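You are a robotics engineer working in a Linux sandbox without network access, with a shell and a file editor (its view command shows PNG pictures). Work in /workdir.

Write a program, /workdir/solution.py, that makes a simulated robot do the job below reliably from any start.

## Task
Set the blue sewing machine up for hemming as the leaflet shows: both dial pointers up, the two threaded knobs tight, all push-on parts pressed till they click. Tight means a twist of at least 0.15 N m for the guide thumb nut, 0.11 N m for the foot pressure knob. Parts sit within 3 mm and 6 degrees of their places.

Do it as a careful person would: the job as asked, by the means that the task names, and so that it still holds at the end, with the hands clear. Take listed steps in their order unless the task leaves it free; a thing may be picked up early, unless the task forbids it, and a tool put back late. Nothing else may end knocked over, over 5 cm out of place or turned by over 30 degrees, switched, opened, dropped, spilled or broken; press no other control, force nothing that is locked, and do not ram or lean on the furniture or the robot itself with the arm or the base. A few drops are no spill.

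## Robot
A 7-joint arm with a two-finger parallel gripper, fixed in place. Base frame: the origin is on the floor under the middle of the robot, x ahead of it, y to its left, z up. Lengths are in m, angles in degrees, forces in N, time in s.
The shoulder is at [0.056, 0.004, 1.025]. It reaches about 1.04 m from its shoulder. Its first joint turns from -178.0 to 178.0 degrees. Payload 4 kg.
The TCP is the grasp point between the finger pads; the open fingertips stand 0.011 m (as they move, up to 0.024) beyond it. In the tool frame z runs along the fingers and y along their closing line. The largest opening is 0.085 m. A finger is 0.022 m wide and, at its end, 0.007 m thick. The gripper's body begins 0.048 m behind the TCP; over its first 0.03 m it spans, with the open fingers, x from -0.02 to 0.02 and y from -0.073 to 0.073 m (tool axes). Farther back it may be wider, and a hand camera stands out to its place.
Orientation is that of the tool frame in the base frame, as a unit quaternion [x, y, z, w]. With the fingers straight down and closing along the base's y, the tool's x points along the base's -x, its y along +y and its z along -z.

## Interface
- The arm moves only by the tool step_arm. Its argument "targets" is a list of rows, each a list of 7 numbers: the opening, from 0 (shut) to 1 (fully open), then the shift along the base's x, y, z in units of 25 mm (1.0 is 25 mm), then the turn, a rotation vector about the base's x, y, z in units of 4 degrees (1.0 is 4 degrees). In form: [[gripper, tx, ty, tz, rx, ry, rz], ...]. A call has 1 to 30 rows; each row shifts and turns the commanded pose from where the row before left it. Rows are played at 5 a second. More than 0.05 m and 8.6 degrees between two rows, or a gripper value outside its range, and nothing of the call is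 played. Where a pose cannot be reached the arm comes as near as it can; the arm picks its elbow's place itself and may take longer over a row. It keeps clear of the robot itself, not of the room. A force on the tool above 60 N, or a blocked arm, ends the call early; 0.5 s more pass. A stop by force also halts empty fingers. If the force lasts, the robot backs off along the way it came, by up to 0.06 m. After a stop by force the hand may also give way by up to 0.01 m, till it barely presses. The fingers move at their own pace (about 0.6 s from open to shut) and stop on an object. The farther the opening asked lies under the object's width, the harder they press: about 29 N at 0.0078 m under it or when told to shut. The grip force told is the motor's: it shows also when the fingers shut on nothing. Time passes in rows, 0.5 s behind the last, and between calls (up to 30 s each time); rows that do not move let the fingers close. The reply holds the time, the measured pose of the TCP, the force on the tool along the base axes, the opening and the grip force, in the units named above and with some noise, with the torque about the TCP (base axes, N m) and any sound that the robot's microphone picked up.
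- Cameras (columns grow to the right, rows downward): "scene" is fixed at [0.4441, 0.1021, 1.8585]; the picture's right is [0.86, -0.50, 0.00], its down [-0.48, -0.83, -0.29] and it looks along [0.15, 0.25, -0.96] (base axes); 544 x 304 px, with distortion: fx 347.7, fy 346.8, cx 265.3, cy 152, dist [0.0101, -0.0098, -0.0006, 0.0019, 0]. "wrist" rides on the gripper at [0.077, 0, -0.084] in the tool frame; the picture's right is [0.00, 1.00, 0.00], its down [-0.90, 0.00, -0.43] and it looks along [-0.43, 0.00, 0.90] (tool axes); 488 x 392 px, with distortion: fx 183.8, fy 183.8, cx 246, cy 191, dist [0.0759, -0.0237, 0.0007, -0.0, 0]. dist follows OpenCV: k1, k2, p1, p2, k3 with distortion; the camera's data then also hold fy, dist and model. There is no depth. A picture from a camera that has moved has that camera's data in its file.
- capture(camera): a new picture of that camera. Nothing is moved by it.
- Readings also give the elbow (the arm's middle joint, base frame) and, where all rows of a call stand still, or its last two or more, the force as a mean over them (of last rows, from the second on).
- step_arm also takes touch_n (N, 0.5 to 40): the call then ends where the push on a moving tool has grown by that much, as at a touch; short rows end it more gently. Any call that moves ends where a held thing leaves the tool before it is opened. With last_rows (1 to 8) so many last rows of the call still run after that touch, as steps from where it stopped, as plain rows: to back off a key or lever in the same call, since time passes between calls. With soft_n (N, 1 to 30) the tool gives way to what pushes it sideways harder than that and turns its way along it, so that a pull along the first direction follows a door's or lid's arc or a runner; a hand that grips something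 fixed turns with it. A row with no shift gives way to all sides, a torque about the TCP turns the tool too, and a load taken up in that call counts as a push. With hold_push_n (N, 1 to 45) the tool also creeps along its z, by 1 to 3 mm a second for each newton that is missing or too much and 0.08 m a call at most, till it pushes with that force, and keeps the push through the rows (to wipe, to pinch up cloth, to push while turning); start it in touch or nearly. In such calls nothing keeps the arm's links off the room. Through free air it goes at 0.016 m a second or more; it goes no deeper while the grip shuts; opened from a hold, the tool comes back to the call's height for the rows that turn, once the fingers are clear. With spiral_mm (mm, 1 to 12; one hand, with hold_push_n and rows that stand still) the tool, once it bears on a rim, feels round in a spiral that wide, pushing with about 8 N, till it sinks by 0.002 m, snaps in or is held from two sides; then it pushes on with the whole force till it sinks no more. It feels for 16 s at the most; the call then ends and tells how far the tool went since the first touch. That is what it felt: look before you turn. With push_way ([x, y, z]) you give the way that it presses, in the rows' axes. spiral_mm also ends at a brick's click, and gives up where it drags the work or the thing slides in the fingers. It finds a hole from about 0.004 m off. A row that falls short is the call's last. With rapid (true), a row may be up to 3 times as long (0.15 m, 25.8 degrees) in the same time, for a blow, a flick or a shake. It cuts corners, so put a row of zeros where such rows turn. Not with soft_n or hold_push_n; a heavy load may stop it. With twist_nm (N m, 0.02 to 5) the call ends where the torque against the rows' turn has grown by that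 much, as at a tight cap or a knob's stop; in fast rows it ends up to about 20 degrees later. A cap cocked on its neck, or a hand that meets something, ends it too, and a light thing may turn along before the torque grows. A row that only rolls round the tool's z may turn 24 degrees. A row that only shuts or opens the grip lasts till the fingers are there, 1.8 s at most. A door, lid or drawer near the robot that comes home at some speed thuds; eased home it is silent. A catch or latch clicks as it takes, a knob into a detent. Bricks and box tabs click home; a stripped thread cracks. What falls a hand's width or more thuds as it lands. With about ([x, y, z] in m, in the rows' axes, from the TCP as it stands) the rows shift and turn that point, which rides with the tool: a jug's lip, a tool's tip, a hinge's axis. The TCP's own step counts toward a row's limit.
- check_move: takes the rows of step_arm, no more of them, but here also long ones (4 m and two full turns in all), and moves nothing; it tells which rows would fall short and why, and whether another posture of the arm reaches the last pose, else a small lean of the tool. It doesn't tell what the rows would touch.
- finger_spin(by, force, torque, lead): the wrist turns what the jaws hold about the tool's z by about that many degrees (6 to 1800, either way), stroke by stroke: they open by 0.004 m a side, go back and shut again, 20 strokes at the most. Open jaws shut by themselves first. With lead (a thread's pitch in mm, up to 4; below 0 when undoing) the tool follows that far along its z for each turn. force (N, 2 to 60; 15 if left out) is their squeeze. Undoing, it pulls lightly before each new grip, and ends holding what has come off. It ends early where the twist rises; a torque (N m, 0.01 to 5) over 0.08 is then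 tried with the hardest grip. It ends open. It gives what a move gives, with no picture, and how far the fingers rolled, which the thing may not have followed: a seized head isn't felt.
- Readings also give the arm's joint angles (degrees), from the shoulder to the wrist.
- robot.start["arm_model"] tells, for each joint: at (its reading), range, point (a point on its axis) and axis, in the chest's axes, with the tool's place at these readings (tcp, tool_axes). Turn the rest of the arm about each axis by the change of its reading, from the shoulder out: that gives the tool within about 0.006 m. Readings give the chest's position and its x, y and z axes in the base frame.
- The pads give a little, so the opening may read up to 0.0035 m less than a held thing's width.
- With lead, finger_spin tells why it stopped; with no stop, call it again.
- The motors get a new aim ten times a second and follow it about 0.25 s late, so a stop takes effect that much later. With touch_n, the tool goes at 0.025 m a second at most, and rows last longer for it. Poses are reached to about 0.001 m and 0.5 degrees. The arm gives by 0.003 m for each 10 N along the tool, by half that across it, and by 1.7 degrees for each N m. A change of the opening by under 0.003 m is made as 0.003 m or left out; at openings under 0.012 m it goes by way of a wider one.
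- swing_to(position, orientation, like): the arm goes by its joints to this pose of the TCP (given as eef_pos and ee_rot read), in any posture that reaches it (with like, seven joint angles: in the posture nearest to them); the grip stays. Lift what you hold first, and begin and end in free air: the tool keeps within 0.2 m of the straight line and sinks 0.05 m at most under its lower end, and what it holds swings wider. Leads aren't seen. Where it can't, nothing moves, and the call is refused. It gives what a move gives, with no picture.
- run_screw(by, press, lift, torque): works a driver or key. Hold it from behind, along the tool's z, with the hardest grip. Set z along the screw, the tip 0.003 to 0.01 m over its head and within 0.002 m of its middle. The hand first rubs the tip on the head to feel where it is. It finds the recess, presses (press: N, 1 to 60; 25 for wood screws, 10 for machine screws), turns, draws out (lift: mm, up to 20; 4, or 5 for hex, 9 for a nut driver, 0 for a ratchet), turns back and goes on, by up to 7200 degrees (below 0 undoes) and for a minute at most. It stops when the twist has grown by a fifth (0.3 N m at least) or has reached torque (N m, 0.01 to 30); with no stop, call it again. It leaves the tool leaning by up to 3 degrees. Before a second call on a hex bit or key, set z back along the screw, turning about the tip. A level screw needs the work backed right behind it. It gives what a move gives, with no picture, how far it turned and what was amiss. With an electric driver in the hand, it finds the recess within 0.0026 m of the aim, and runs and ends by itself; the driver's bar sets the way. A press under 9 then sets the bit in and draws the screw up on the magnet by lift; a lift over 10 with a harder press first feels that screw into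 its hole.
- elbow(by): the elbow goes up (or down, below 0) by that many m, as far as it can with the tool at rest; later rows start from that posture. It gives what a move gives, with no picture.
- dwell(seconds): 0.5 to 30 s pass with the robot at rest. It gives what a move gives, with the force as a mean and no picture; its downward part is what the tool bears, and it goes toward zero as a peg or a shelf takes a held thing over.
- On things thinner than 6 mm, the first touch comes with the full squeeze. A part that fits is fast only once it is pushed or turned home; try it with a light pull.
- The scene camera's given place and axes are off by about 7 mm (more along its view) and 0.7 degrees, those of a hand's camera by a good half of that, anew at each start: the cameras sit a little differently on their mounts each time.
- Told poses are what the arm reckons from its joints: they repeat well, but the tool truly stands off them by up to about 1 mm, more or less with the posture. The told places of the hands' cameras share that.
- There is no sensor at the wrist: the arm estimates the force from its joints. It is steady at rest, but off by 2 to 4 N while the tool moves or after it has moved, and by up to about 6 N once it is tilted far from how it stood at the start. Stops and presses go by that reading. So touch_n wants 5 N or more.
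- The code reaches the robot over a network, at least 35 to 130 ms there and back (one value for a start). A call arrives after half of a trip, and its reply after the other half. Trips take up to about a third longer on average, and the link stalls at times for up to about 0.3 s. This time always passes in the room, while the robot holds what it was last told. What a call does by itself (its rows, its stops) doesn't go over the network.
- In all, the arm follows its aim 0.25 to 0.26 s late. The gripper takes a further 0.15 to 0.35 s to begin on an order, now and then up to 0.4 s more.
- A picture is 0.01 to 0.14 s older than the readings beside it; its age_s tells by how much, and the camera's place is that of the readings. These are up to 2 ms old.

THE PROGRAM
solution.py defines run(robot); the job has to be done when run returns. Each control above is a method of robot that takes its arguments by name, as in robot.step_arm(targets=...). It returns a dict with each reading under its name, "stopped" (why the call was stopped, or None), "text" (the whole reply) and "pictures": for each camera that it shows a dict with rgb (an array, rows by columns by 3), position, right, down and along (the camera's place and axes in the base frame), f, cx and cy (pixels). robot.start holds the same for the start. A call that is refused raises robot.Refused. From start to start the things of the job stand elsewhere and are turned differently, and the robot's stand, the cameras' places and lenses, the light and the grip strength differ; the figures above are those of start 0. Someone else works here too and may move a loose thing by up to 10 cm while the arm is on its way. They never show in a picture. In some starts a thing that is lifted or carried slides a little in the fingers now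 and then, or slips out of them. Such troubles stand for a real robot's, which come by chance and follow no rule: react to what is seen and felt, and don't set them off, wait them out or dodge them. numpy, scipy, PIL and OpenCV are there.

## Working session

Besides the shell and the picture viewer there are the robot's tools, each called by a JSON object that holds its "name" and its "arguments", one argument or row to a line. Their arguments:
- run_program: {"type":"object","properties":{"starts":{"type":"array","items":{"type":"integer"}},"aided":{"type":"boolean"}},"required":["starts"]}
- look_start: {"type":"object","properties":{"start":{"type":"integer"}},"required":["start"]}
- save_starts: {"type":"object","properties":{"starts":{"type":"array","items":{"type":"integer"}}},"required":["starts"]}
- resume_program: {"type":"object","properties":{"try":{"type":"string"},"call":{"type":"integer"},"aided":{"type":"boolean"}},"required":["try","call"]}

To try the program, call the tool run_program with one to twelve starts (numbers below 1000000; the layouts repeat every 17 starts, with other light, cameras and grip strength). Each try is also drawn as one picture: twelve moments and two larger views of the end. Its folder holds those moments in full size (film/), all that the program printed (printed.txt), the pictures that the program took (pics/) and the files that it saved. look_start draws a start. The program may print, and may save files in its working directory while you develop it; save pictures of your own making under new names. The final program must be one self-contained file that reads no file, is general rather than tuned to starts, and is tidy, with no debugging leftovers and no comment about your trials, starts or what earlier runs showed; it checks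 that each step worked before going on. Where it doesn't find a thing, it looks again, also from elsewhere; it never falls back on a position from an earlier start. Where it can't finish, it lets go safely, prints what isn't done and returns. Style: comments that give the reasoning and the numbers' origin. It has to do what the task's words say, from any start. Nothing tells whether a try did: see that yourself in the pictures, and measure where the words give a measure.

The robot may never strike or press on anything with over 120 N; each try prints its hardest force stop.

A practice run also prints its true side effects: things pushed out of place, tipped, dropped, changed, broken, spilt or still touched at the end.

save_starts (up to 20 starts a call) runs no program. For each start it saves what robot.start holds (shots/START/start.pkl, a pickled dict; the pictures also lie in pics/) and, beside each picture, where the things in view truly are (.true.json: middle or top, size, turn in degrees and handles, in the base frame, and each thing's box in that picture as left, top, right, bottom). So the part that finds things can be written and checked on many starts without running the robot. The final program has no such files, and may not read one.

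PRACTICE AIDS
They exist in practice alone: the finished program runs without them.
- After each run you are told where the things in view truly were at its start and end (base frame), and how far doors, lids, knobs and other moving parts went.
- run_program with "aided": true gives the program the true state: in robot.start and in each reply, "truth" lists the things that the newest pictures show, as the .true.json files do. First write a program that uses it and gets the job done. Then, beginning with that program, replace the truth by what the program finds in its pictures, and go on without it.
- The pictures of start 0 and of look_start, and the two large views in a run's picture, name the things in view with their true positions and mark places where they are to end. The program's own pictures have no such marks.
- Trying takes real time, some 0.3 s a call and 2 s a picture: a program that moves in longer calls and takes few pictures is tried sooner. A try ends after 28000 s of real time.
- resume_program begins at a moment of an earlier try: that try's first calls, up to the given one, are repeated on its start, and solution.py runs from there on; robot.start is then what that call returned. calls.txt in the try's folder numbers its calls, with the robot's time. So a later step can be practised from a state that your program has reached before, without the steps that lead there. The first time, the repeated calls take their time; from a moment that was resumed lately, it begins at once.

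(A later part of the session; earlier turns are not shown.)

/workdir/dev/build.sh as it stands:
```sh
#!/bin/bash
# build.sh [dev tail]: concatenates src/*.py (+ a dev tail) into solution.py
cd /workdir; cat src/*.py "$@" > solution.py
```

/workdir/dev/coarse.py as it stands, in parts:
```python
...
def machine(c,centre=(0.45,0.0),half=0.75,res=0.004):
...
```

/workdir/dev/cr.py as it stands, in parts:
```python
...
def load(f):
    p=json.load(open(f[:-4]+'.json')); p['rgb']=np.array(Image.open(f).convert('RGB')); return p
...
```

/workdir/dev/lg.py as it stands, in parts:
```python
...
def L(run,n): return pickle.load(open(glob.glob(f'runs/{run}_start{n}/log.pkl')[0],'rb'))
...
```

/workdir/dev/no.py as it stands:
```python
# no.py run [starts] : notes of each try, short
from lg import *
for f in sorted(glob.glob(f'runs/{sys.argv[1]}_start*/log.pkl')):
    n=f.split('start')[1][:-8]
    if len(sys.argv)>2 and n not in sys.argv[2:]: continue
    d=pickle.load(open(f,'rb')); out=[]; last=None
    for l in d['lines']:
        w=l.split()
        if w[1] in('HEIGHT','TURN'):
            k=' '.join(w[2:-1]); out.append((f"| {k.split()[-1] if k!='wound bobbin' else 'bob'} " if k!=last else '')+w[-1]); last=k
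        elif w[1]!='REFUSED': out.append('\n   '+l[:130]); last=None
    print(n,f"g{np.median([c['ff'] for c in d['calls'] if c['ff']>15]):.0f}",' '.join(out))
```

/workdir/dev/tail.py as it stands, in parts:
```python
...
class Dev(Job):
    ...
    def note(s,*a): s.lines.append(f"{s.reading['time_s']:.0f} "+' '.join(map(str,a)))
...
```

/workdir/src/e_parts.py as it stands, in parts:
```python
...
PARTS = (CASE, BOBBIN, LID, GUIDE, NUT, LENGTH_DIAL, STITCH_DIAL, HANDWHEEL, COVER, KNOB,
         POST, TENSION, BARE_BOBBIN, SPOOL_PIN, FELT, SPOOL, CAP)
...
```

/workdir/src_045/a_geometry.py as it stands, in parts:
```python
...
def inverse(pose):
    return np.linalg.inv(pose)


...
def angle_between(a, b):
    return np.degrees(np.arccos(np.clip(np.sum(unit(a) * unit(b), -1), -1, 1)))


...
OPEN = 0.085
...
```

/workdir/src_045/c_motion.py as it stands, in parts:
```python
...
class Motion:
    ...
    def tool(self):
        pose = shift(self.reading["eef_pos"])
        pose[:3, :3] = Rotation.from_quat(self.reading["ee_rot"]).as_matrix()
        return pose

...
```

```bash
cd /workdir && cat > dev/xdrop2.py <<'EOF'

class XDrop(Dev):
    """practice only: lets chosen parts go, on the move, somewhere on their first carry; no screwing"""
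    def __init__(s,r):
        super().__init__(r); s.todo=None; s.fuse=None
    def screw(s,p): pass
    def pick(s,p,o):
        if s.todo is None:
            s.rng=np.random.default_rng(int(abs(s.machine[0,3])*1e6)); w=np.array([WEIGHT.get(q.name,1.) for q in PARTS])
            s.todo=list(s.rng.choice(PARTS,NDROP,replace=False,p=w/w.sum()))
        s.fuse=None; super().pick(p,o)
        if p in s.todo: s.fuse=s.rng.choice([0,0,1,1,1,2,2,3])
    def call(s,control,**a):
        if s.fuse is not None and s.held and 'travel' in s.stack:
            s.fuse-=1
            if s.fuse<0:
                s.fuse=None; s.todo.remove(s.held); P=inverse(s.machine)@s.held_pose
                way=s.rng.normal(size=3)*[.15,.15,0]+[0,0,.2]; spin=s.rng.normal(size=3)*.25
                if control=='swing_to':
                    d=np.array(a['position'])-s.tool[:3,3]; k=min(.6,.07/max(np.linalg.norm(d),1e-6))/5
                    way=d*k/.025; spin=(Rotation.from_quat(a['orientation'])*Rotation.from_matrix(s.tool[:3,:3]).inv()).as_rotvec(degrees=True)*k/4
                s.note('DROP',s.held.name,(P[:3,3]*1e3).round(),round(angle_between(P[:3,2],Z)),(way*125).round())
                return super().call('step_arm',targets=[[(s.carry.width+.006)/OPEN,*way,*spin]]*5)
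        return super().call(control,**a)
NDROP=7; WEIGHT={'thread guide post':1.5,'spool pin':1.5,'hem guide':1.5,'bobbin cover':1.5,'spool cap':1.5,'hemming thread spool':1.5}
DEV=XDrop
EOF
dev/build.sh dev/tail.py dev/xdrop2.py && python3 -c "import solution"
```

```text
(no output)
```

{"name": "run_program", "arguments": {
  "starts": [102,103,104,105,108,110,111,112,113,114,115,117],
  "aided": true
}}

```text
start 102: the program ran to its end; ended at 1885 s after 1127 calls; force stops 0; side effects: hm length on the floor; picture: runs/046_start102/film.png
truly, at the start (base frame, m): bobbin case middle [0.5, 0.193, 0.747], turned -52.0 degrees; wound bobbin middle [0.316, 0.232, 0.746], turned -114.0 degrees; hem guide middle [0.282, 0.324, 0.748], turned -43.0 degrees; top cover middle [0.442, 0.152, 0.746], turned -45.0 degrees; spool felt middle [0.361, 0.395, 0.754], turned -45.0 degrees; hemming thread spool middle [0.757, 0.159, 0.768], turned -158.0 degrees; bare steel bobbin middle [0.621, 0.072, 0.746], turned 153.0 degrees; bobbin cover middle [0.314, 0.442, 0.758], turned -45.0 degrees; guide thumb nut middle [0.614, 0.414, 0.745], turned -27.0 degrees; stitch dial middle [0.649, 0.008, 0.749], turned -11.0 degrees; length dial middle [0.703, 0.099, 0.749], turned -109.0 degrees; small handwheel middle [0.825, 0.207, 0.751], turned 77.0 degrees; foot pressure knob middle [0.366, 0.284, 0.749], turned -101.0 degrees; thread guide post middle [0.356, 0.491, 0.766], turned -45.0 degrees; tension wheel middle [0.35, 0.156, 0.747], turned 55.0 degrees; spool pin middle [0.406, 0.442, 0.791], turned -45.0 degrees
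truly, at the end (base frame, m): hem guide middle [0.513, 0.272, 0.803], turned -45.0 degrees; top cover middle [0.619, 0.279, 0.951], turned -45.0 degrees; spool felt middle [0.637, 0.262, 0.963], turned -135.0 degrees; hemming thread spool middle [0.637, 0.262, 0.993], turned 40.0 degrees; bare steel bobbin middle [0.683, 0.215, 0.964], turned -28.0 degrees; bobbin cover middle [0.464, 0.322, 0.797], turned -45.0 degrees; guide thumb nut middle [0.513, 0.27, 0.809], turned -133.0 degrees; stitch dial middle [0.635, 0.186, 0.906], turned -45.0 degrees; length dial middle [-0.497, -0.637, 0.022], turned 21.0 degrees; small handwheel middle [0.707, 0.187, 0.906], turned -135.0 degrees; foot pressure knob middle [0.517, 0.377, 0.96], turned -38.0 degrees; thread guide post middle [0.555, 0.343, 0.966], turned -44.0 degrees; tension wheel middle [0.588, 0.31, 0.965], turned -124.0 degrees; spool cap middle [0.637, 0.262, 1.029], turned 135.0 degrees
bobbin case: it slipped out of the fingers
wound bobbin: it slipped out of the fingers
bobbin cover: it slipped out of the fingers
length dial: it slipped out of the fingers
SKIP length dial
small handwheel: it slipped out of the fingers
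foot pressure knob: it slipped out of the fingers
hemming thread spool: it slipped out of the fingers
The machine is set up.

start 103: the program ran to its end; ended at 2246 s after 1322 calls; force stops 0; side effects: none; picture: runs/046_start103/film.png
truly, at the start (base frame, m): bobbin case middle [0.272, 0.641, 0.747], turned -111.0 degrees; wound bobbin middle [0.116, 0.405, 0.746], turned -151.0 degrees; hem guide middle [0.061, 0.329, 0.748], turned 165.0 degrees; top cover middle [0.288, 0.307, 0.746], turned -3.0 degrees; spool felt middle [0.12, 0.492, 0.754], turned -12.0 degrees; hemming thread spool middle [0.551, 0.577, 0.768], turned -22.0 degrees; bare steel bobbin middle [0.683, 0.282, 0.746], turned 56.0 degrees; bobbin cover middle [0.056, 0.506, 0.758], turned -12.0 degrees; guide thumb nut middle [0.454, 0.36, 0.745], turned -141.0 degrees; stitch dial middle [0.581, 0.459, 0.749], turned 73.0 degrees; length dial middle [0.675, 0.444, 0.749], turned 116.0 degrees; small handwheel middle [0.583, 0.664, 0.751], turned -126.0 degrees; foot pressure knob middle [0.356, 0.376, 0.749], turned 166.0 degrees; thread guide post middle [0.064, 0.57, 0.766], turned -12.0 degrees; tension wheel middle [0.538, 0.385, 0.747], turned 67.0 degrees; spool pin middle [0.132, 0.556, 0.791], turned -12.0 degrees
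truly, at the end (base frame, m): hem guide middle [0.321, 0.453, 0.803], turned 0.0 degrees; top cover middle [0.391, 0.534, 0.951], turned 0.0 degrees; spool felt middle [0.415, 0.535, 0.963], turned 47.0 degrees; hemming thread spool middle [0.415, 0.536, 0.993], turned -173.0 degrees; bare steel bobbin middle [0.48, 0.534, 0.964], turned 146.0 degrees; bobbin cover middle [0.25, 0.456, 0.797], turned 0.0 degrees; guide thumb nut middle [0.322, 0.454, 0.809], turned -127.0 degrees; stitch dial middle [0.468, 0.481, 0.906], turned 0.0 degrees; length dial middle [0.468, 0.481, 0.838], turned 0.0 degrees; small handwheel middle [0.518, 0.532, 0.906], turned -90.0 degrees; foot pressure knob middle [0.249, 0.532, 0.96], turned 76.0 degrees; thread guide post middle [0.3, 0.535, 0.966], turned -21.0 degrees; tension wheel middle [0.347, 0.535, 0.965], turned -22.0 degrees; spool cap middle [0.414, 0.536, 1.029], turned 133.0 degrees
bobbin cover: it slipped out of the fingers
stitch dial: it slipped out of the fingers
small handwheel: it was not where it had been seen
top cover: it slipped out of the fingers
thread guide post: it slipped out of the fingers
spool pin: it slipped out of the fingers
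spool felt: it slipped out of the fingers
spool cap: it slipped out of the fingers
The machine is set up.

start 104: the program ran to its end; ended at 2055 s after 1195 calls; force stops 0; side effects: none; picture: runs/046_start104/film.png
truly, at the start (base frame, m): bobbin case middle [0.676, -0.115, 0.747], turned 28.0 degrees; wound bobbin middle [0.265, -0.351, 0.746], turned 118.0 degrees; hem guide middle [0.536, -0.086, 0.748], turned -107.0 degrees; top cover middle [0.202, -0.288, 0.746], turned -133.0 degrees; spool felt middle [0.593, -0.306, 0.754], turned -113.0 degrees; hemming thread spool middle [0.288, -0.68, 0.768], turned -70.0 degrees; bare steel bobbin middle [0.191, -0.53, 0.746], turned -46.0 degrees; bobbin cover middle [0.619, -0.245, 0.758], turned -113.0 degrees; guide thumb nut middle [0.31, -0.15, 0.745], turned 120.0 degrees; stitch dial middle [0.279, -0.585, 0.749], turned -37.0 degrees; length dial middle [0.105, -0.58, 0.749], turned 4.0 degrees; small handwheel middle [0.483, -0.543, 0.751], turned -65.0 degrees; foot pressure knob middle [0.122, -0.492, 0.749], turned 117.0 degrees; thread guide post middle [0.681, -0.266, 0.766], turned -113.0 degrees; tension wheel middle [0.31, -0.296, 0.747], turned -70.0 degrees; spool pin middle [0.653, -0.331, 0.791], turned -113.0 degrees
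truly, at the end (base frame, m): hem guide middle [0.375, -0.315, 0.803], turned -143.0 degrees; top cover middle [0.384, -0.443, 0.951], turned -135.0 degrees; spool felt middle [0.368, -0.46, 0.963], turned 135.0 degrees; hemming thread spool middle [0.367, -0.46, 0.993], turned -71.0 degrees; bare steel bobbin middle [0.322, -0.505, 0.964], turned -136.0 degrees; bobbin cover middle [0.428, -0.287, 0.797], turned 45.0 degrees; guide thumb nut middle [0.376, -0.337, 0.809], turned 15.0 degrees; stitch dial middle [0.292, -0.459, 0.906], turned -135.0 degrees; length dial middle [0.292, -0.459, 0.838], turned -135.0 degrees; small handwheel middle [0.293, -0.53, 0.906], turned 135.0 degrees; foot pressure knob middle [0.483, -0.34, 0.96], turned 132.0 degrees; thread guide post middle [0.449, -0.378, 0.966], turned -113.0 degrees; tension wheel middle [0.416, -0.412, 0.965], turned -168.0 degrees; spool cap middle [0.368, -0.459, 1.029], turned -145.0 degrees
bobbin case: it slipped out of the fingers
bobbin cover: it slipped out of the fingers
bobbin cover: it slipped out of the fingers
bobbin cover: the hand cannot get at it
bobbin cover: the hand cannot get at it
length dial: it slipped out of the fingers
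top cover: it slipped out of the fingers
tension wheel: it slipped out of the fingers
spool felt: it slipped out of the fingers
The machine is set up.

start 105: the program ran to its end; ended at 5157 s after 3134 calls; force stops 0; side effects: hm press on the floor; picture: runs/046_start105/film.png
truly, at the start (base frame, m): bobbin case middle [0.31, 0.59, 0.747], turned 103.0 degrees; wound bobbin middle [0.671, 0.384, 0.746], turned -95.0 degrees; hem guide middle [0.247, 0.33, 0.748], turned -177.0 degrees; top cover middle [0.442, 0.152, 0.746], turned -45.0 degrees; spool felt middle [0.396, 0.41, 0.754], turned -25.0 degrees; hemming thread spool middle [0.576, 0.067, 0.768], turned -87.0 degrees; bare steel bobbin middle [0.584, 0.001, 0.746], turned 144.0 degrees; bobbin cover middle [0.336, 0.438, 0.758], turned -25.0 degrees; guide thumb nut middle [0.402, 0.103, 0.745], turned -134.0 degrees; stitch dial middle [0.85, 0.134, 0.749], turned 105.0 degrees; length dial middle [0.693, 0.025, 0.749], turned -65.0 degrees; small handwheel middle [0.803, 0.308, 0.751], turned 106.0 degrees; foot pressure knob middle [0.375, 0.288, 0.749], turned -31.0 degrees; thread guide post middle [0.359, 0.499, 0.766], turned -25.0 degrees; tension wheel middle [0.735, 0.071, 0.747], turned -157.0 degrees; spool pin middle [0.423, 0.469, 0.791], turned -25.0 degrees
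truly, at the end (base frame, m): hem guide middle [0.512, 0.271, 0.803], turned -45.0 degrees; top cover middle [0.619, 0.279, 0.951], turned -45.0 degrees; spool felt middle [0.636, 0.262, 0.963], turned 51.0 degrees; hemming thread spool middle [0.636, 0.262, 0.993], turned 124.0 degrees; bare steel bobbin middle [0.683, 0.215, 0.964], turned -73.0 degrees; bobbin cover middle [0.464, 0.322, 0.797], turned 135.0 degrees; guide thumb nut middle [0.513, 0.27, 0.809], turned -66.0 degrees; stitch dial middle [0.635, 0.186, 0.906], turned -45.0 degrees; length dial middle [0.635, 0.186, 0.838], turned -45.0 degrees; thread guide post middle [0.555, 0.343, 0.966], turned -92.0 degrees; tension wheel middle [0.588, 0.31, 0.965], turned -142.0 degrees; spool cap middle [0.637, 0.262, 1.029], turned -11.0 degrees
wound bobbin: it slipped out of the fingers
guide thumb nut: it slipped out of the fingers
small handwheel: it slipped out of the fingers
small handwheel: it has shifted
small handwheel: the fingers did not get hold of it
small handwheel: the fingers did not get hold of it
small handwheel: the fingers did not get hold of it
small handwheel: the hand cannot get at it
small handwheel: the fingers did not get hold of it
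small handwheel: the fingers did not get hold of it
FAILED small handwheel
top cover: it slipped out of the fingers
top cover: it slipped out of the fingers
foot pressure knob: it slipped out of the fingers
foot pressure knob: the hand cannot get at it
foot pressure knob: the hand cannot get at it
foot pressure knob: the hand cannot get at it
foot pressure knob: the hand cannot get at it
foot pressure knob: the hand cannot get at it
foot pressure knob: the hand cannot get at it
foot pressure knob: the hand cannot get at it
FAILED foot pressure knob
thread guide post: it slipped out of the fingers
thread guide post: the fingers did not get hold of it
bare steel bobbin: it slipped out of the fingers
spool cap: it slipped out of the fingers
The machine is set up.

start 108: the program ran to its end; ended at 3475 s after 2221 calls; force stops 0; side effects: none; picture: runs/046_start108/film.png
truly, at the start (base frame, m): bobbin case middle [0.274, 0.448, 0.747], turned 118.0 degrees; wound bobbin middle [0.681, 0.261, 0.746], turned -21.0 degrees; hem guide middle [0.431, 0.646, 0.748], turned 38.0 degrees; top cover middle [0.31, 0.237, 0.746], turned 80.0 degrees; spool felt middle [0.495, 0.468, 0.754], turned -108.0 degrees; hemming thread spool middle [0.69, 0.042, 0.768], turned 95.0 degrees; bare steel bobbin middle [0.587, 0.006, 0.746], turned -147.0 degrees; bobbin cover middle [0.515, 0.531, 0.758], turned -108.0 degrees; guide thumb nut middle [0.639, 0.341, 0.745], turned 153.0 degrees; stitch dial middle [0.486, 0.013, 0.749], turned 146.0 degrees; length dial middle [0.352, 0.028, 0.749], turned -136.0 degrees; small handwheel middle [0.437, -0.071, 0.751], turned -43.0 degrees; foot pressure knob middle [0.339, -0.037, 0.749], turned 170.0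 degrees; thread guide post middle [0.578, 0.515, 0.766], turned -108.0 degrees; tension wheel middle [0.389, 0.148, 0.747], turned 107.0 degrees; spool pin middle [0.557, 0.449, 0.791], turned -108.0 degrees
truly, at the end (base frame, m): hem guide middle [0.455, 0.28, 0.803], turned -93.0 degrees; top cover middle [0.535, 0.209, 0.951], turned -90.0 degrees; hemming thread spool middle [0.536, 0.185, 0.993], turned -79.0 degrees; bare steel bobbin middle [0.535, 0.12, 0.964], turned 63.0 degrees; bobbin cover middle [0.456, 0.35, 0.797], turned -90.0 degrees; guide thumb nut middle [0.454, 0.278, 0.809], turned 0.0 degrees; stitch dial middle [0.481, 0.133, 0.906], turned -90.0 degrees; length dial middle [0.481, 0.133, 0.838], turned -90.0 degrees; small handwheel middle [0.532, 0.082, 0.906], turned -180.0 degrees; foot pressure knob middle [0.532, 0.351, 0.96], turned 64.0 degrees; thread guide post middle [0.497, 0.486, 0.762], turned -113.0 degrees; tension wheel middle [0.535, 0.253, 0.965], turned 9.0 degrees; spool cap middle [0.535, 0.185, 1.029], turned 48.0 degrees; leaflet middle [0.884, 0.31, 1.043], turned -90.0 degrees
wound bobbin: it slipped out of the fingers
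guide thumb nut: it slipped out of the fingers
guide thumb nut: it slipped out of the fingers
top cover: it slipped out of the fingers
foot pressure knob: it slipped out of the fingers
thread guide post: it slipped out of the fingers
thread guide post: it slipped out of the fingers
thread guide post: the hand cannot get at it
thread guide post: it has shifted
thread guide post: the fingers did not get hold of it
thread guide post: the fingers did not get hold of it
thread guide post: the fingertips do not feel it in its place
thread guide post: the fingers met something above it
FAILED thread guide post
tension wheel: it slipped out of the fingers
hemming thread spool: it slipped out of the fingers
The machine is set up.

start 110: the program ran to its end; ended at 2346 s after 1378 calls; force stops 0; side effects: none; picture: runs/046_start110/film.png
truly, at the start (base frame, m): bobbin case middle [0.381, -0.681, 0.747], turned 180.0 degrees; wound bobbin middle [0.462, -0.387, 0.746], turned 131.0 degrees; hem guide middle [0.63, -0.437, 0.748], turned 10.0 degrees; top cover middle [0.245, -0.32, 0.746], turned -180.0 degrees; spool felt middle [0.465, -0.472, 0.754], turned -174.0 degrees; hemming thread spool middle [-0.017, -0.566, 0.768], turned -101.0 degrees; bare steel bobbin middle [0.037, -0.281, 0.746], turned -10.0 degrees; bobbin cover middle [0.53, -0.465, 0.758], turned -174.0 degrees; guide thumb nut middle [0.472, -0.24, 0.745], turned -114.0 degrees; stitch dial middle [0.066, -0.469, 0.749], turned -95.0 degrees; length dial middle [0.095, -0.657, 0.749], turned 30.0 degrees; small handwheel middle [-0.01, -0.49, 0.751], turned -103.0 degrees; foot pressure knob middle [0.038, -0.374, 0.749], turned -53.0 degrees; thread guide post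 middle [0.542, -0.529, 0.766], turned -174.0 degrees; tension wheel middle [0.26, -0.379, 0.747], turned -38.0 degrees; spool pin middle [0.473, -0.537, 0.791], turned -174.0 degrees
truly, at the end (base frame, m): hem guide middle [0.28, -0.454, 0.803], turned 179.0 degrees; top cover middle [0.209, -0.535, 0.951], turned 180.0 degrees; spool felt middle [0.184, -0.536, 0.963], turned -68.0 degrees; hemming thread spool middle [0.185, -0.537, 0.993], turned 60.0 degrees; bare steel bobbin middle [0.12, -0.535, 0.964], turned 79.0 degrees; bobbin cover middle [0.35, -0.456, 0.797], turned 180.0 degrees; guide thumb nut middle [0.278, -0.454, 0.809], turned -147.0 degrees; stitch dial middle [0.132, -0.481, 0.906], turned -180.0 degrees; length dial middle [0.132, -0.481, 0.838], turned 180.0 degrees; small handwheel middle [0.082, -0.532, 0.906], turned -90.0 degrees; foot pressure knob middle [0.351, -0.532, 0.96], turned -174.0 degrees; thread guide post middle [0.3, -0.535, 0.966], turned -173.0 degrees; tension wheel middle [0.253, -0.535, 0.965], turned 119.0 degrees; spool cap middle [0.185, -0.537, 1.029], turned 92.0 degrees
bobbin case: it slipped out of the fingers
bobbin cover: it slipped out of the fingers
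hem guide: it was not where it had been seen
guide thumb nut: it slipped out of the fingers
small handwheel: it slipped out of the fingers
tension wheel: it slipped out of the fingers
spool pin: it slipped out of the fingers
spool pin: the fingers met something above it
spool pin: it has shifted
hemming thread spool: it slipped out of the fingers
The machine is set up.

start 111: the program ran to its end; ended at 1860 s after 1116 calls; force stops 0; side effects: none; picture: runs/046_start111/film.png
truly, at the start (base frame, m): bobbin case middle [0.741, 0.134, 0.747], turned 91.0 degrees; wound bobbin middle [0.467, 0.485, 0.746], turned -142.0 degrees; hem guide middle [0.396, 0.387, 0.748], turned -65.0 degrees; top cover middle [0.426, 0.208, 0.746], turned -94.0 degrees; spool felt middle [0.547, 0.424, 0.754], turned -96.0 degrees; hemming thread spool middle [0.412, 0.045, 0.768], turned 12.0 degrees; bare steel bobbin middle [0.669, -0.02, 0.746], turned 42.0 degrees; bobbin cover middle [0.554, 0.49, 0.758], turned -96.0 degrees; guide thumb nut middle [0.35, 0.487, 0.745], turned 101.0 degrees; stitch dial middle [0.333, 0.225, 0.749], turned -5.0 degrees; length dial middle [0.398, -0.049, 0.749], turned 168.0 degrees; small handwheel middle [0.592, -0.029, 0.751], turned 11.0 degrees; foot pressure knob middle [0.336, -0.022, 0.749], turned 171.0 degrees; thread guide post middle [0.619, 0.487, 0.766], turned -96.0 degrees; tension wheel middle [0.465, -0.111, 0.747], turned -144.0 degrees; spool pin middle [0.611, 0.418, 0.791], turned -96.0 degrees
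truly, at the end (base frame, m): hem guide middle [0.504, 0.23, 0.803], turned -90.0 degrees; top cover middle [0.585, 0.16, 0.951], turned -90.0 degrees; spool felt middle [0.585, 0.136, 0.963], turned 24.0 degrees; hemming thread spool middle [0.586, 0.135, 0.993], turned -118.0 degrees; bare steel bobbin middle [0.585, 0.071, 0.964], turned -139.0 degrees; bobbin cover middle [0.506, 0.3, 0.797], turned -90.0 degrees; guide thumb nut middle [0.504, 0.228, 0.809], turned 176.0 degrees; stitch dial middle [0.531, 0.083, 0.906], turned -90.0 degrees; length dial middle [0.531, 0.083, 0.838], turned -90.0 degrees; small handwheel middle [0.582, 0.032, 0.906], turned -180.0 degrees; foot pressure knob middle [0.582, 0.301, 0.96], turned -85.0 degrees; thread guide post middle [0.585, 0.25, 0.966], turned -51.0 degrees; tension wheel middle [0.585, 0.203, 0.965], turned 102.0 degrees; spool cap middle [0.586, 0.135, 1.029], turned -165.0 degrees
bobbin case: it slipped out of the fingers
bobbin cover: it slipped out of the fingers
stitch dial: it slipped out of the fingers
top cover: it slipped out of the fingers
top cover: it slipped out of the fingers
tension wheel: it slipped out of the fingers
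spool pin: it slipped out of the fingers
hemming thread spool: it has shifted
hemming thread spool: it slipped out of the fingers
The machine is set up.

start 112: the program ran to its end; ended at 4255 s after 2431 calls; force stops 0; side effects: hm pin on the floor; picture: runs/046_start112/film.png
truly, at the start (base frame, m): bobbin case middle [0.088, 0.564, 0.747], turned 23.0 degrees; wound bobbin middle [0.23, 0.834, 0.746], turned -99.0 degrees; hem guide middle [0.058, 0.742, 0.748], turned -74.0 degrees; top cover middle [0.264, 0.419, 0.746], turned -27.0 degrees; spool felt middle [0.199, 0.603, 0.754], turned -28.0 degrees; hemming thread spool middle [0.508, 0.606, 0.768], turned 4.0 degrees; bare steel bobbin middle [0.593, 0.442, 0.746], turned 121.0 degrees; bobbin cover middle [0.141, 0.634, 0.758], turned -28.0 degrees; guide thumb nut middle [0.125, 0.515, 0.745], turned -48.0 degrees; stitch dial middle [0.527, 0.388, 0.751], turned 138.0 degrees; length dial middle [0.44, 0.209, 0.749], turned -92.0 degrees; small handwheel middle [0.629, 0.378, 0.751], turned -67.0 degrees; foot pressure knob middle [0.424, 0.321, 0.749], turned -126.0 degrees; thread guide post middle [0.167, 0.694, 0.766], turned -28.0 degrees; tension wheel middle [0.601, 0.543, 0.747], turned -64.0 degrees; spool pin middle [0.229, 0.661, 0.791], turned -28.0 degrees
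truly, at the end (base frame, m): hem guide middle [0.336, 0.518, 0.803], turned -45.0 degrees; top cover middle [0.443, 0.526, 0.951], turned -45.0 degrees; spool felt middle [0.463, 0.513, 0.96], turned -133.0 degrees; hemming thread spool middle [0.465, 0.515, 0.99], turned 43.0 degrees; bare steel bobbin middle [0.505, 0.463, 0.964], turned -29.0 degrees; bobbin cover middle [0.287, 0.57, 0.797], turned -45.0 degrees; guide thumb nut middle [0.337, 0.518, 0.809], turned 26.0 degrees; stitch dial middle [0.458, 0.434, 0.906], turned -45.0 degrees; length dial middle [0.458, 0.434, 0.838], turned -45.0 degrees; small handwheel middle [0.53, 0.434, 0.906], turned -135.0 degrees; foot pressure knob middle [0.34, 0.624, 0.96], turned 85.0 degrees; thread guide post middle [0.378, 0.59, 0.966], turned -149.0 degrees; tension wheel middle [0.412, 0.557, 0.965], turned -101.0 degrees; spool pin middle [0.196, 0.174, 0.006], turned -131.0 degrees; spool cap middle [0.459, 0.51, 1.025], turned -122.0 degrees
bobbin cover: it slipped out of the fingers
hem guide: it slipped out of the fingers
small handwheel: it slipped out of the fingers
top cover: it slipped out of the fingers
top cover: it was not where it had been seen
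tension wheel: it slipped out of the fingers
spool pin: it slipped out of the fingers
spool pin: the hand cannot get at it
spool pin: it has shifted
spool pin: the fingers did not get hold of it
spool pin: the hand cannot get at it
spool pin: the hand cannot get at it
spool pin: the fingers did not get hold of it
spool pin: it slipped out of the fingers
FAILED spool pin
spool cap: it does not go home
spool cap: it does not go home
spool cap: it does not go home
spool cap: it does not go home
spool cap: it does not go home
spool cap: it does not go home
spool cap: it does not go home
spool cap: it does not go home
FAILED spool cap
The machine is set up.

start 113: the program ran to its end; ended at 1775 s after 1098 calls; force stops 0; side effects: none; picture: runs/046_start113/film.png
truly, at the start (base frame, m): bobbin case middle [0.502, 0.185, 0.747], turned 24.0 degrees; wound bobbin middle [0.542, 0.479, 0.746], turned -17.0 degrees; hem guide middle [0.239, 0.44, 0.748], turned 74.0 degrees; top cover middle [0.448, 0.119, 0.746], turned -41.0 degrees; spool felt middle [0.419, 0.448, 0.754], turned -46.0 degrees; hemming thread spool middle [0.708, 0.406, 0.768], turned 116.0 degrees; bare steel bobbin middle [0.803, 0.08, 0.746], turned -129.0 degrees; bobbin cover middle [0.373, 0.496, 0.758], turned -46.0 degrees; guide thumb nut middle [0.152, 0.362, 0.745], turned -32.0 degrees; stitch dial middle [0.698, -0.006, 0.749], turned -147.0 degrees; length dial middle [0.647, -0.067, 0.749], turned -76.0 degrees; small handwheel middle [0.676, 0.102, 0.751], turned -47.0 degrees; foot pressure knob middle [0.568, 0.104, 0.749], turned 47.0 degrees; thread guide post middle [0.416, 0.544, 0.766], turned -46.0 degrees; tension wheel middle [0.56, 0.008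, 0.747], turned 48.0 degrees; spool pin middle [0.465, 0.494, 0.791], turned -46.0 degrees
truly, at the end (base frame, m): hem guide middle [0.512, 0.271, 0.803], turned -45.0 degrees; top cover middle [0.62, 0.278, 0.951], turned -45.0 degrees; spool felt middle [0.637, 0.262, 0.963], turned 44.0 degrees; hemming thread spool middle [0.636, 0.262, 0.993], turned 107.0 degrees; bare steel bobbin middle [0.683, 0.216, 0.964], turned -143.0 degrees; bobbin cover middle [0.464, 0.322, 0.797], turned 135.0 degrees; guide thumb nut middle [0.513, 0.27, 0.803], turned 90.0 degrees; stitch dial middle [0.635, 0.186, 0.906], turned -45.0 degrees; length dial middle [0.635, 0.186, 0.838], turned -45.0 degrees; small handwheel middle [0.707, 0.187, 0.906], turned -135.0 degrees; foot pressure knob middle [0.517, 0.377, 0.96], turned -47.0 degrees; thread guide post middle [0.555, 0.343, 0.966], turned -143.0 degrees; tension wheel middle [0.588, 0.31, 0.965], turned 73.0 degrees; spool cap middle [0.636, 0.261, 1.029], turned 13.0 degrees
bobbin case: it slipped out of the fingers
bobbin cover: it slipped out of the fingers
guide thumb nut: it slipped out of the fingers
small handwheel: it slipped out of the fingers
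top cover: it slipped out of the fingers
top cover: it slipped out of the fingers
foot pressure knob: it slipped out of the fingers
thread guide post: it slipped out of the fingers
tension wheel: it slipped out of the fingers
The machine is set up.

start 114: the program ran to its end; ended at 5265 s after 3218 calls; force stops 0; side effects: hm stitch on the floor; picture: runs/046_start114/film.png
truly, at the start (base frame, m): bobbin case middle [0.512, 0.524, 0.747], turned -163.0 degrees; wound bobbin middle [0.386, 0.307, 0.746], turned 92.0 degrees; hem guide middle [0.349, 0.405, 0.748], turned 92.0 degrees; top cover middle [0.348, 0.114, 0.746], turned -99.0 degrees; spool felt middle [0.574, 0.354, 0.754], turned -91.0 degrees; hemming thread spool middle [0.639, 0.176, 0.768], turned 81.0 degrees; bare steel bobbin middle [0.434, -0.144, 0.746], turned -4.0 degrees; bobbin cover middle [0.576, 0.42, 0.758], turned -91.0 degrees; guide thumb nut middle [0.468, 0.342, 0.745], turned 85.0 degrees; stitch dial middle [0.717, -0.101, 0.749], turned 57.0 degrees; length dial middle [0.346, -0.157, 0.749], turned 55.0 degrees; small handwheel middle [0.53, -0.081, 0.751], turned -56.0 degrees; foot pressure knob middle [0.338, 0.263, 0.749], turned -175.0 degrees; thread guide post middle [0.641, 0.424, 0.766], turned -91.0 degrees; tension wheel middle [0.408, -0.071, 0.747], turned 113.0 degrees; spool pin middle [0.639, 0.354, 0.791], turned -91.0 degrees
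truly, at the end (base frame, m): hem guide middle [0.455, 0.179, 0.803], turned -92.0 degrees; top cover middle [0.535, 0.109, 0.951], turned -90.0 degrees; spool felt middle [0.54, 0.085, 0.96], turned -89.0 degrees; hemming thread spool middle [0.545, 0.088, 0.99], turned -97.0 degrees; bare steel bobbin middle [0.535, 0.02, 0.964], turned -5.0 degrees; bobbin cover middle [0.456, 0.25, 0.797], turned -90.0 degrees; guide thumb nut middle [0.454, 0.178, 0.809], turned 133.0 degrees; length dial middle [0.481, 0.032, 0.838], turned -90.0 degrees; small handwheel middle [0.532, -0.018, 0.906], turned -180.0 degrees; foot pressure knob middle [0.532, 0.251, 0.96], turned -160.0 degrees; thread guide post middle [0.535, 0.2, 0.966], turned -91.0 degrees; tension wheel middle [0.535, 0.153, 0.965], turned -7.0 degrees; spool pin middle [0.614, 0.191, 0.746], turned 163.0 degrees; spool cap middle [0.537, 0.085, 1.025], turned 69.0 degrees; leaflet middle [0.883, 0.214, 1.043], turned -90.0 degrees
bobbin case: it slipped out of the fingers
wound bobbin: it slipped out of the fingers
bobbin cover: it slipped out of the fingers
stitch dial: it slipped out of the fingers
stitch dial: the fingers did not get hold of it
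stitch dial: it slipped out of the fingers
stitch dial: the hand cannot get at it
stitch dial: the hand cannot get at it
stitch dial: the fingers did not get hold of it
stitch dial: the hand cannot get at it
stitch dial: it is stuck
FAILED stitch dial
spool pin: it slipped out of the fingers
spool pin: the hand cannot get at it
spool pin: the hand cannot get at it
spool pin: it slipped out of the fingers
spool pin: the hand cannot get at it
spool pin: the hand cannot get at it
spool pin: the hand cannot get at it
spool pin: the hand cannot get at it
FAILED spool pin
spool cap: it does not go home
spool cap: it does not go home
spool cap: it does not go home
spool cap: it does not go home
spool cap: it does not go home
spool cap: it does not go home
spool cap: it does not go home
spool cap: it does not go home
FAILED spool cap
The machine is set up.

start 115: the program ran to its end; ended at 1883 s after 1155 calls; force stops 0; side effects: none; picture: runs/046_start115/film.png
truly, at the start (base frame, m): bobbin case middle [0.395, 0.575, 0.747], turned 60.0 degrees; wound bobbin middle [0.436, 0.152, 0.746], turned 113.0 degrees; hem guide middle [0.213, 0.35, 0.748], turned 88.0 degrees; top cover middle [0.42, 0.078, 0.746], turned -48.0 degrees; spool felt middle [0.408, 0.331, 0.754], turned -45.0 degrees; hemming thread spool middle [0.609, -0.088, 0.768], turned -65.0 degrees; bare steel bobbin middle [0.647, -0.162, 0.746], turned 175.0 degrees; bobbin cover middle [0.362, 0.378, 0.758], turned -45.0 degrees; guide thumb nut middle [0.585, 0.485, 0.745], turned 74.0 degrees; stitch dial middle [0.669, -0.056, 0.749], turned -118.0 degrees; length dial middle [0.713, 0.013, 0.749], turned -155.0 degrees; small handwheel middle [0.774, 0.21, 0.751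], turned -15.0 degrees; foot pressure knob middle [0.632, 0.358, 0.749], turned -21.0 degrees; thread guide post middle [0.405, 0.427, 0.766], turned -45.0 degrees; tension wheel middle [0.557, 0.035, 0.747], turned -15.0 degrees; spool pin middle [0.454, 0.378, 0.791], turned -45.0 degrees
truly, at the end (base frame, m): hem guide middle [0.512, 0.2, 0.803], turned -45.0 degrees; top cover middle [0.619, 0.208, 0.951], turned -45.0 degrees; hemming thread spool middle [0.637, 0.191, 0.993], turned 164.0 degrees; bare steel bobbin middle [0.682, 0.145, 0.964], turned 175.0 degrees; bobbin cover middle [0.464, 0.252, 0.797], turned 135.0 degrees; guide thumb nut middle [0.513, 0.199, 0.809], turned 134.0 degrees; stitch dial middle [0.635, 0.116, 0.906], turned -45.0 degrees; length dial middle [0.635, 0.116, 0.838], turned -45.0 degrees; small handwheel middle [0.707, 0.116, 0.906], turned -135.0 degrees; foot pressure knob middle [0.517, 0.306, 0.96], turned -21.0 degrees; thread guide post middle [0.555, 0.272, 0.966], turned -176.0 degrees; tension wheel middle [0.588, 0.239, 0.965], turned -49.0 degrees; spool cap middle [0.636, 0.191, 1.029], turned -88.0 degrees; pin rack middle [0.4, 0.374, 0.749], turned -46.0 degrees
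wound bobbin: it slipped out of the fingers
hem guide: it slipped out of the fingers
stitch dial: it slipped out of the fingers
thread guide post: it slipped out of the fingers
tension wheel: it slipped out of the fingers
spool pin: it slipped out of the fingers
hemming thread spool: it slipped out of the fingers
The machine is set up.

start 117: the program ran to its end; ended at 4307 s after 2439 calls; force stops 0; side effects: none; picture: runs/046_start117/film.png
truly, at the start (base frame, m): bobbin case middle [0.442, 0.425, 0.747], turned 28.0 degrees; wound bobbin middle [0.654, 0.067, 0.746], turned -117.0 degrees; hem guide middle [0.37, 0.276, 0.748], turned -149.0 degrees; top cover middle [0.339, 0.054, 0.746], turned -79.0 degrees; spool felt middle [0.5, 0.258, 0.754], turned -87.0 degrees; hemming thread spool middle [0.662, -0.096, 0.768], turned -177.0 degrees; bare steel bobbin middle [0.46, -0.278, 0.746], turned 109.0 degrees; bobbin cover middle [0.497, 0.323, 0.758], turned -87.0 degrees; guide thumb nut middle [0.361, -0.182, 0.745], turned 24.0 degrees; stitch dial middle [0.729, -0.112, 0.749], turned 156.0 degrees; length dial middle [0.429, -0.193, 0.749], turned 1.0 degrees; small handwheel middle [0.516, -0.216, 0.751], turned -102.0 degrees; foot pressure knob middle [0.31, -0.252, 0.749], turned 82.0 degrees; thread guide post middle [0.562, 0.331, 0.766], turned -87.0 degrees; tension wheel middle [0.361, -0.129, 0.747], turned -49.0 degrees; spool pin middle [0.565, 0.261, 0.791], turned -87.0 degrees
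truly, at the end (base frame, m): hem guide middle [0.381, 0.394, 0.779], turned 130.0 degrees; top cover middle [0.535, 0.009, 0.951], turned -90.0 degrees; hemming thread spool middle [0.535, -0.015, 0.993], turned -176.0 degrees; bare steel bobbin middle [0.535, -0.08, 0.964], turned 27.0 degrees; bobbin cover middle [0.456, 0.15, 0.797], turned -90.0 degrees; guide thumb nut middle [0.454, 0.078, 0.809], turned -65.0 degrees; stitch dial middle [0.481, -0.067, 0.906], turned -90.0 degrees; length dial middle [0.481, -0.067, 0.838], turned -90.0 degrees; small handwheel middle [0.532, -0.118, 0.906], turned -180.0 degrees; foot pressure knob middle [0.532, 0.151, 0.96], turned 81.0 degrees; thread guide post middle [0.535, 0.1, 0.966], turned -87.0 degrees; tension wheel middle [0.535, 0.053, 0.965], turned -139.0 degrees; spool cap middle [0.535, -0.015, 1.029], turned 97.0 degrees; leaflet middle [0.884, 0.11, 1.043], turned -90.0 degrees
bobbin case: it was not where it had been seen
wound bobbin: it slipped out of the fingers
bobbin cover: it slipped out of the fingers
hem guide: it slipped out of the fingers
hem guide: the hand cannot get at it
hem guide: the hand cannot get at it
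hem guide: the fingers did not get hold of it
hem guide: the fingers did not get hold of it
hem guide: the hand cannot get at it
hem guide: it was not where it had been seen
hem guide: the fingers did not get hold of it
FAILED hem guide
length dial: it slipped out of the fingers
top cover: it slipped out of the fingers
bare steel bobbin: it slipped out of the fingers
spool cap: it slipped out of the fingers
The machine is set up.
```

```bash
cd /workdir && export OMP_NUM_THREADS=1 OPENBLAS_NUM_THREADS=1 && dev/build.sh && python3 dev/no.py 046 104 | cut -c1-200 | head -30; python3 - <<'EOF'
import pickle,glob,re
for f in sorted(glob.glob('runs/046_start*/log.pkl')):
    d=pickle.load(open(f,'rb')); L=d['lines']
    for i,l in enumerate(L):
        if ' DROP ' in l:
            name=l.split(' DROP ')[1].split(' [')[0]
            acc=[x for x in L[i:] if 'ACCEPT '+name in x]
            tr=[x for x in L[i:] if 'TROUBLE '+name in x]
            print(f[14:17],name[-9:],re.sub(r'\s+',' ',l.split(name)[1]).replace('.',''),'->',re.sub(r'[\[\]\(\) ]|array','',acc[0].split('truth')[-1]) if acc else '-',len(tr)-1 or '')
EOF
```

```text
104 g26 
   172 DROP bobbin case [-360. -130.   50.] 31 [-30.  -9.   4.] 
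   174 TROUBLE bobbin case it slipped out of the fingers 
   207 SIGHT bobbin case 4 [-357  -91    7] t0 s0.64 | [-336  -91   15] t90 s0.07 
   207 ACCEPT bobbin case [-357  -91    7] t0 s0.64 truth (array([-356,  -91,    8]), 0) | case 0.6 | bob 0.7 
   364 DROP bobbin cover [-274. -175.   80.] 15 [-6.  2. -3.] 
   367 TROUBLE bobbin cover it slipped out of the fingers 
   402 SIGHT bobbin cover 4 [-273 -171    6] t0 s0.54 | [-260 -147   10] t159 s0.15 
   442 SIGHT bobbin cover 4 [-272 -171    6] t180 s0.51 
   442 ACCEPT bobbin cover [-272 -171    6] t180 s0.52 truth (array([-271, -170,    7]), 0) 
   442 MOVE hem guide 
   506 DROP hem guide [-375. -203.   46.] 0 [-1. -2. -1.] 
   509 TROUBLE bobbin cover it slipped out of the fingers 
   509 TROUBLE bobbin cover the hand cannot get at it 
   573 SIGHT bobbin cover 4 [-273 -170    6] t0 s0.56 | [-381 -193   10] t159 s0.31 
   614 SIGHT bobbin cover 4 [-272 -171    6] t180 s0.47 
   614 ACCEPT bobbin cover [-272 -171    6] t180 s0.50 truth (array([-271, -170,    7]), 0) 
   614 TROUBLE bobbin cover the hand cannot get at it 
   673 SIGHT bobbin cover 4 [-273 -171    6] t0 s0.54 | [-381 -197   10] t159 s0.34 
   710 SIGHT bobbin cover 4 [-273 -171    6] t0 s0.44 
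   710 ACCEPT bobbin cover [-273 -171    6] t0 s0.48 truth (array([-271, -170,    7]), 0) 
   790 SIGHT hem guide 4 [-380 -205    8] t0 s0.73 | [-379 -236    8] t0 s0.51 
   790 ACCEPT hem guide [-380 -205    8] t0 s0.73 truth (array([-380, -206,    9]), 0) | guide -2.3 
   954 DROP length dial [ 295. -101.  255.] 1 [  4.  52. -46.] 
   956 TROUBLE length dial it slipped out of the fingers 
   988 SIGHT length dial 4 [ 272 -114    9] t0 s0.52 | [ 261 -134    9] t0 s0.03 
   1012 SIGHT length dial 4 [ 272 -115    9] t0 s0.56 
   1012 ACCEPT length dial [ 272 -115    9] t0 s0.55 truth (array([ 273, -114,   10]), 0) | dial 1.6 | dial 4.7 
   1222 DROP top cover [  19. -239.   55.] 0 [ 24. -16.  24.] 
   1225 TROUBLE top cover it slipped out of the fingers 
102 bbin case  [ -26 -165 101] 0 [-35 40 -6] -> -51,-161,7,0 
102 nd bobbin  [-114 -191 88] 0 [-13 4 -6] -> -173,-202,6,0 
102 bin cover  [-387 -121 79] 5 [ 27 -64 5] -> -379,-122,9,5 
102 ngth dial  [127 -96 92] 80 [-9 1 5] -> - 1
102 handwheel  [194 94 157] 0 [-15 -25 -24] -> 223,62,11,0 
102 sure knob  [-184 -175 56] 0 [-0 -0 70] -> -188,-176,9,0 
102 ead spool  [218 -74 85] 1 [-43 -33 -12] -> 183,-88,16,90 
103 bin cover  [-336 -29 68] 0 [-31 -10 7] -> -341,-29,18,0 
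103 itch dial  [ 126 -131 99] 1 [-52 -33 -5] -> 106,-154,9,180 
103 top cover  [ 14 -66 238] 2 [13 30 20] -> 6,-224,6,0 
103 uide post  [-328 36 63] 0 [-0 0 70] -> -328,37,26,0 
103 spool pin  [ -75 -145 386] 11 [11 16 -6] -> -136,-177,6,95 
103 pool felt  [-272 -42 68] 0 [ 6 -11 25] -> -270,-40,14,0 
103 spool cap  [ 187 -242 57] 0 [-11 45 45] -> None 
104 bbin case  [-360 -130 50] 31 [-30 -9 4] -> -356,-91,8,0 
104 bin cover  [-274 -175 80] 15 [-6 2 -3] -> -271,-170,7,0 3
104 hem guide  [-375 -203 46] 0 [-1 -2 -1] -> -380,-206,9,0 -1
104 ngth dial  [ 295 -101 255] 1 [ 4 52 -46] -> 273,-114,10,0 
104 top cover  [ 19 -239 55] 0 [ 24 -16 24] -> 20,-232,7,0 
104 ion wheel  [ -53 -156 56] 0 [12 4 25] -> -54,-154,8,0 
104 pool felt  [-179 59 234] 7 [-49 -32 39] -> -161,95,3,180 
105 nd bobbin  [-76 102 180] 14 [-13 -5 17] -> -82,96,7,0 
105 thumb nut  [ -52 -212 71] 9 [21 30 18] -> -46,-202,18,0 
105 top cover  [ -38 -215 155] 0 [56 29 31] -> -34,-193,7,0 1
105 sure knob  [-176 -141 211] 0 [12 8 4] -> -407,-382,-730,0 7
105 uide post  [-341 -29 265] 0 [ 55 -43 -6] -> -323,210,9,90 1
105 el bobbin  [ 192 -191 59] 7 [22 6 1] -> 192,-191,7,0 
105 spool cap  [ 196 -111 68] 13 [ -5 -11 4] -> 188,-150,8,180 
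108 nd bobbin  [-52 146 305] 0 [-36 23 -17] -> -62,128,8,180 
108 thumb nut  [117 114 167] 3 [-45 -45 -30] -> 137,99,7,0 
108 top cover  [ -33 -208 150] 1 [-10 -2 62] -> -35,-209,8,0 
108 sure knob  [ 150 -174 96] 1 [-11 65 -5] -> 127,-173,11,0 
108 uide post  [-307 43 113] 0 [-10 -53 44] -> -308,8,14,90 7
108 ion wheel  [ 59 -147 106] 0 [-16 68 -6] -> 32,-149,9,0 
108 ead spool  [166 155 55] 0 [-26 3 25] -> 176,108,18,90 
110 bbin case  [-172 147 156] 0 [19 32 22] -> -181,131,7,0 
110 bin cover  [-271 -165 88] 0 [-59 -33 18] -> -251,-152,6,0 
110 thumb nut  [-143 -133 112] 5 [-41 -22 19] -> -156,-145,5,0 
110 handwheel  [207 -33 114] 23 [ 9 -12 7] -> 232,-46,11,0 
110 ion wheel  [-45 1 300] 0 [ -2 -23 25] -> -67,167,7,180 
110 spool pin  [-265 2 63] 0 [ 5 16 2] -> -327,-8,24,95 2
110 ead spool  [226 31 154] 0 [19 -5 18] -> 208,-9,16,90 
111 bbin case  [-47 115 236] 0 [-60 36 5] -> -65,89,7,0 
111 bin cover  [-309 -89 82] 1 [-45 -23 4] -> -303,-102,6,0 
111 itch dial  [ 66 -170 118] 83 [ 15 -11 10] -> 96,-144,9,0 
111 top cover  [ -53 -192 55] 0 [-0 -0 70] -> -52,-189,6,0 1
111 ion wheel  [133 -23 255] 0 [ 9 67 17] -> 100,-18,224,0 
111 spool pin  [-260 27 63] 1 [-18 7 2] -> -260,26,51,0 
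111 ead spool  [ 2 -171 53] 8 [-3 36 2] -> -49,-238,16,90 
112 bin cover  [-143 -79 79] 0 [-51 -17 25] -> -150,-91,61,0 
112 hem guide  [-236 -155 88] 0 [ 62 -24 21] -> -218,-148,12,0 
112 handwheel  [235 28 55] 0 [-4 14 9] -> 232,29,11,0 
112 top cover  [-31 -89 242] 2 [44 10 13] -> -102,-154,8,179 1
112 ion wheel  [ 99 125 55] 0 [ 12 -11 25] -> 101,125,7,0 
112 spool pin  [-123 -21 279] 2 [ 48 -43 28] -> 39,-435,-709,134 7
112 ead spool  [ 10 184 217] 19 [ 17 -40 -12] -> -12,138,16,90 -1
113 bbin case  [ -72 -160 98] 1 [-31 12 -6] -> -79,-163,8,0 
113 bin cover  [-197 -184 66] 24 [ 5 -11 -1] -> -201,-182,7,0 
113 thumb nut  [-271 -178 99] 18 [ 59 -19 24] -> -226,-143,6,180 
113 handwheel  [178 -76 110] 22 [11 12 7] -> 164,-76,12,0 
113 top cover  [ 11 -192 98] 0 [-27 -9 35] -> 5,-204,7,0 
113 sure knob  [ 86 -160 257] 0 [ 2 23 -1] -> 93,-155,10,0 
113 ion wheel  [ 82 -91 228] 0 [-11 63 29] -> 69,-82,63,0 
114 bbin case  [-396 -88 51] 16 [-27 -19 -1] -> -359,-95,7,0 
114 nd bobbin  [-200 -148 104] 0 [ 34 -31 12] -> -209,-131,6,180 
114 bin cover  [-142 -92 128] 0 [ 5 -9 25] -> -140,-90,61,7 
114 itch dial  [233 1 91] 0 [ 7 39 58] -> 724,-680,-731,0 7
114 spool pin  [-150 97 203] 0 [ -9 -28 24] -> -83,79,6,95 7
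114 ead spool  [-67 105 203] 0 [ 7 -41 -18] -> -101,127,16,90 -1
115 nd bobbin  [ -92 -169 106] 0 [15 52 11] -> -73,-131,7,180 
115 hem guide  [-389 -187 55] 0 [16 12 7] -> -388,-181,9,0 
115 itch dial  [ 149 -156 104] 31 [-22 23 -14] -> 150,-131,23,90 
115 uide post  [-308 3 265] 0 [ 49 -50 -7] -> -226,63,9,90 
115 ion wheel  [ 77 -167 55] 0 [-0 0 70] -> 68,-185,8,0 
115 spool pin  [-238 2 114] 0 [-1 -0 70] -> -239,2,52,0 
115 ead spool  [ 193 -175 103] 6 [11 28 30] -> 254,-217,17,90 
117 nd bobbin  [-119 33 261] 3 [-60 12 34] -> -123,105,6,180 
117 bin cover  [-299 -101 80] 0 [-45 -18 5] -> -299,-99,8,4 
117 hem guide  [-179 -153 96] 7 [ 15 -32 13] -> -192,-188,8,179 7
117 ngth dial  [229 38 93] 0 [11 4 -1] -> 238,53,9,0 
117 top cover  [ -46 -196 55] 0 [-43 -17 25] -> -45,-199,6,0 
117 el bobbin  [ 88 0 255] 0 [-10 20 25] -> 74,-17,223,180 
117 spool cap  [ 23 136 206] 0 [-13 -4 15] -> 24,128,7,0 
```

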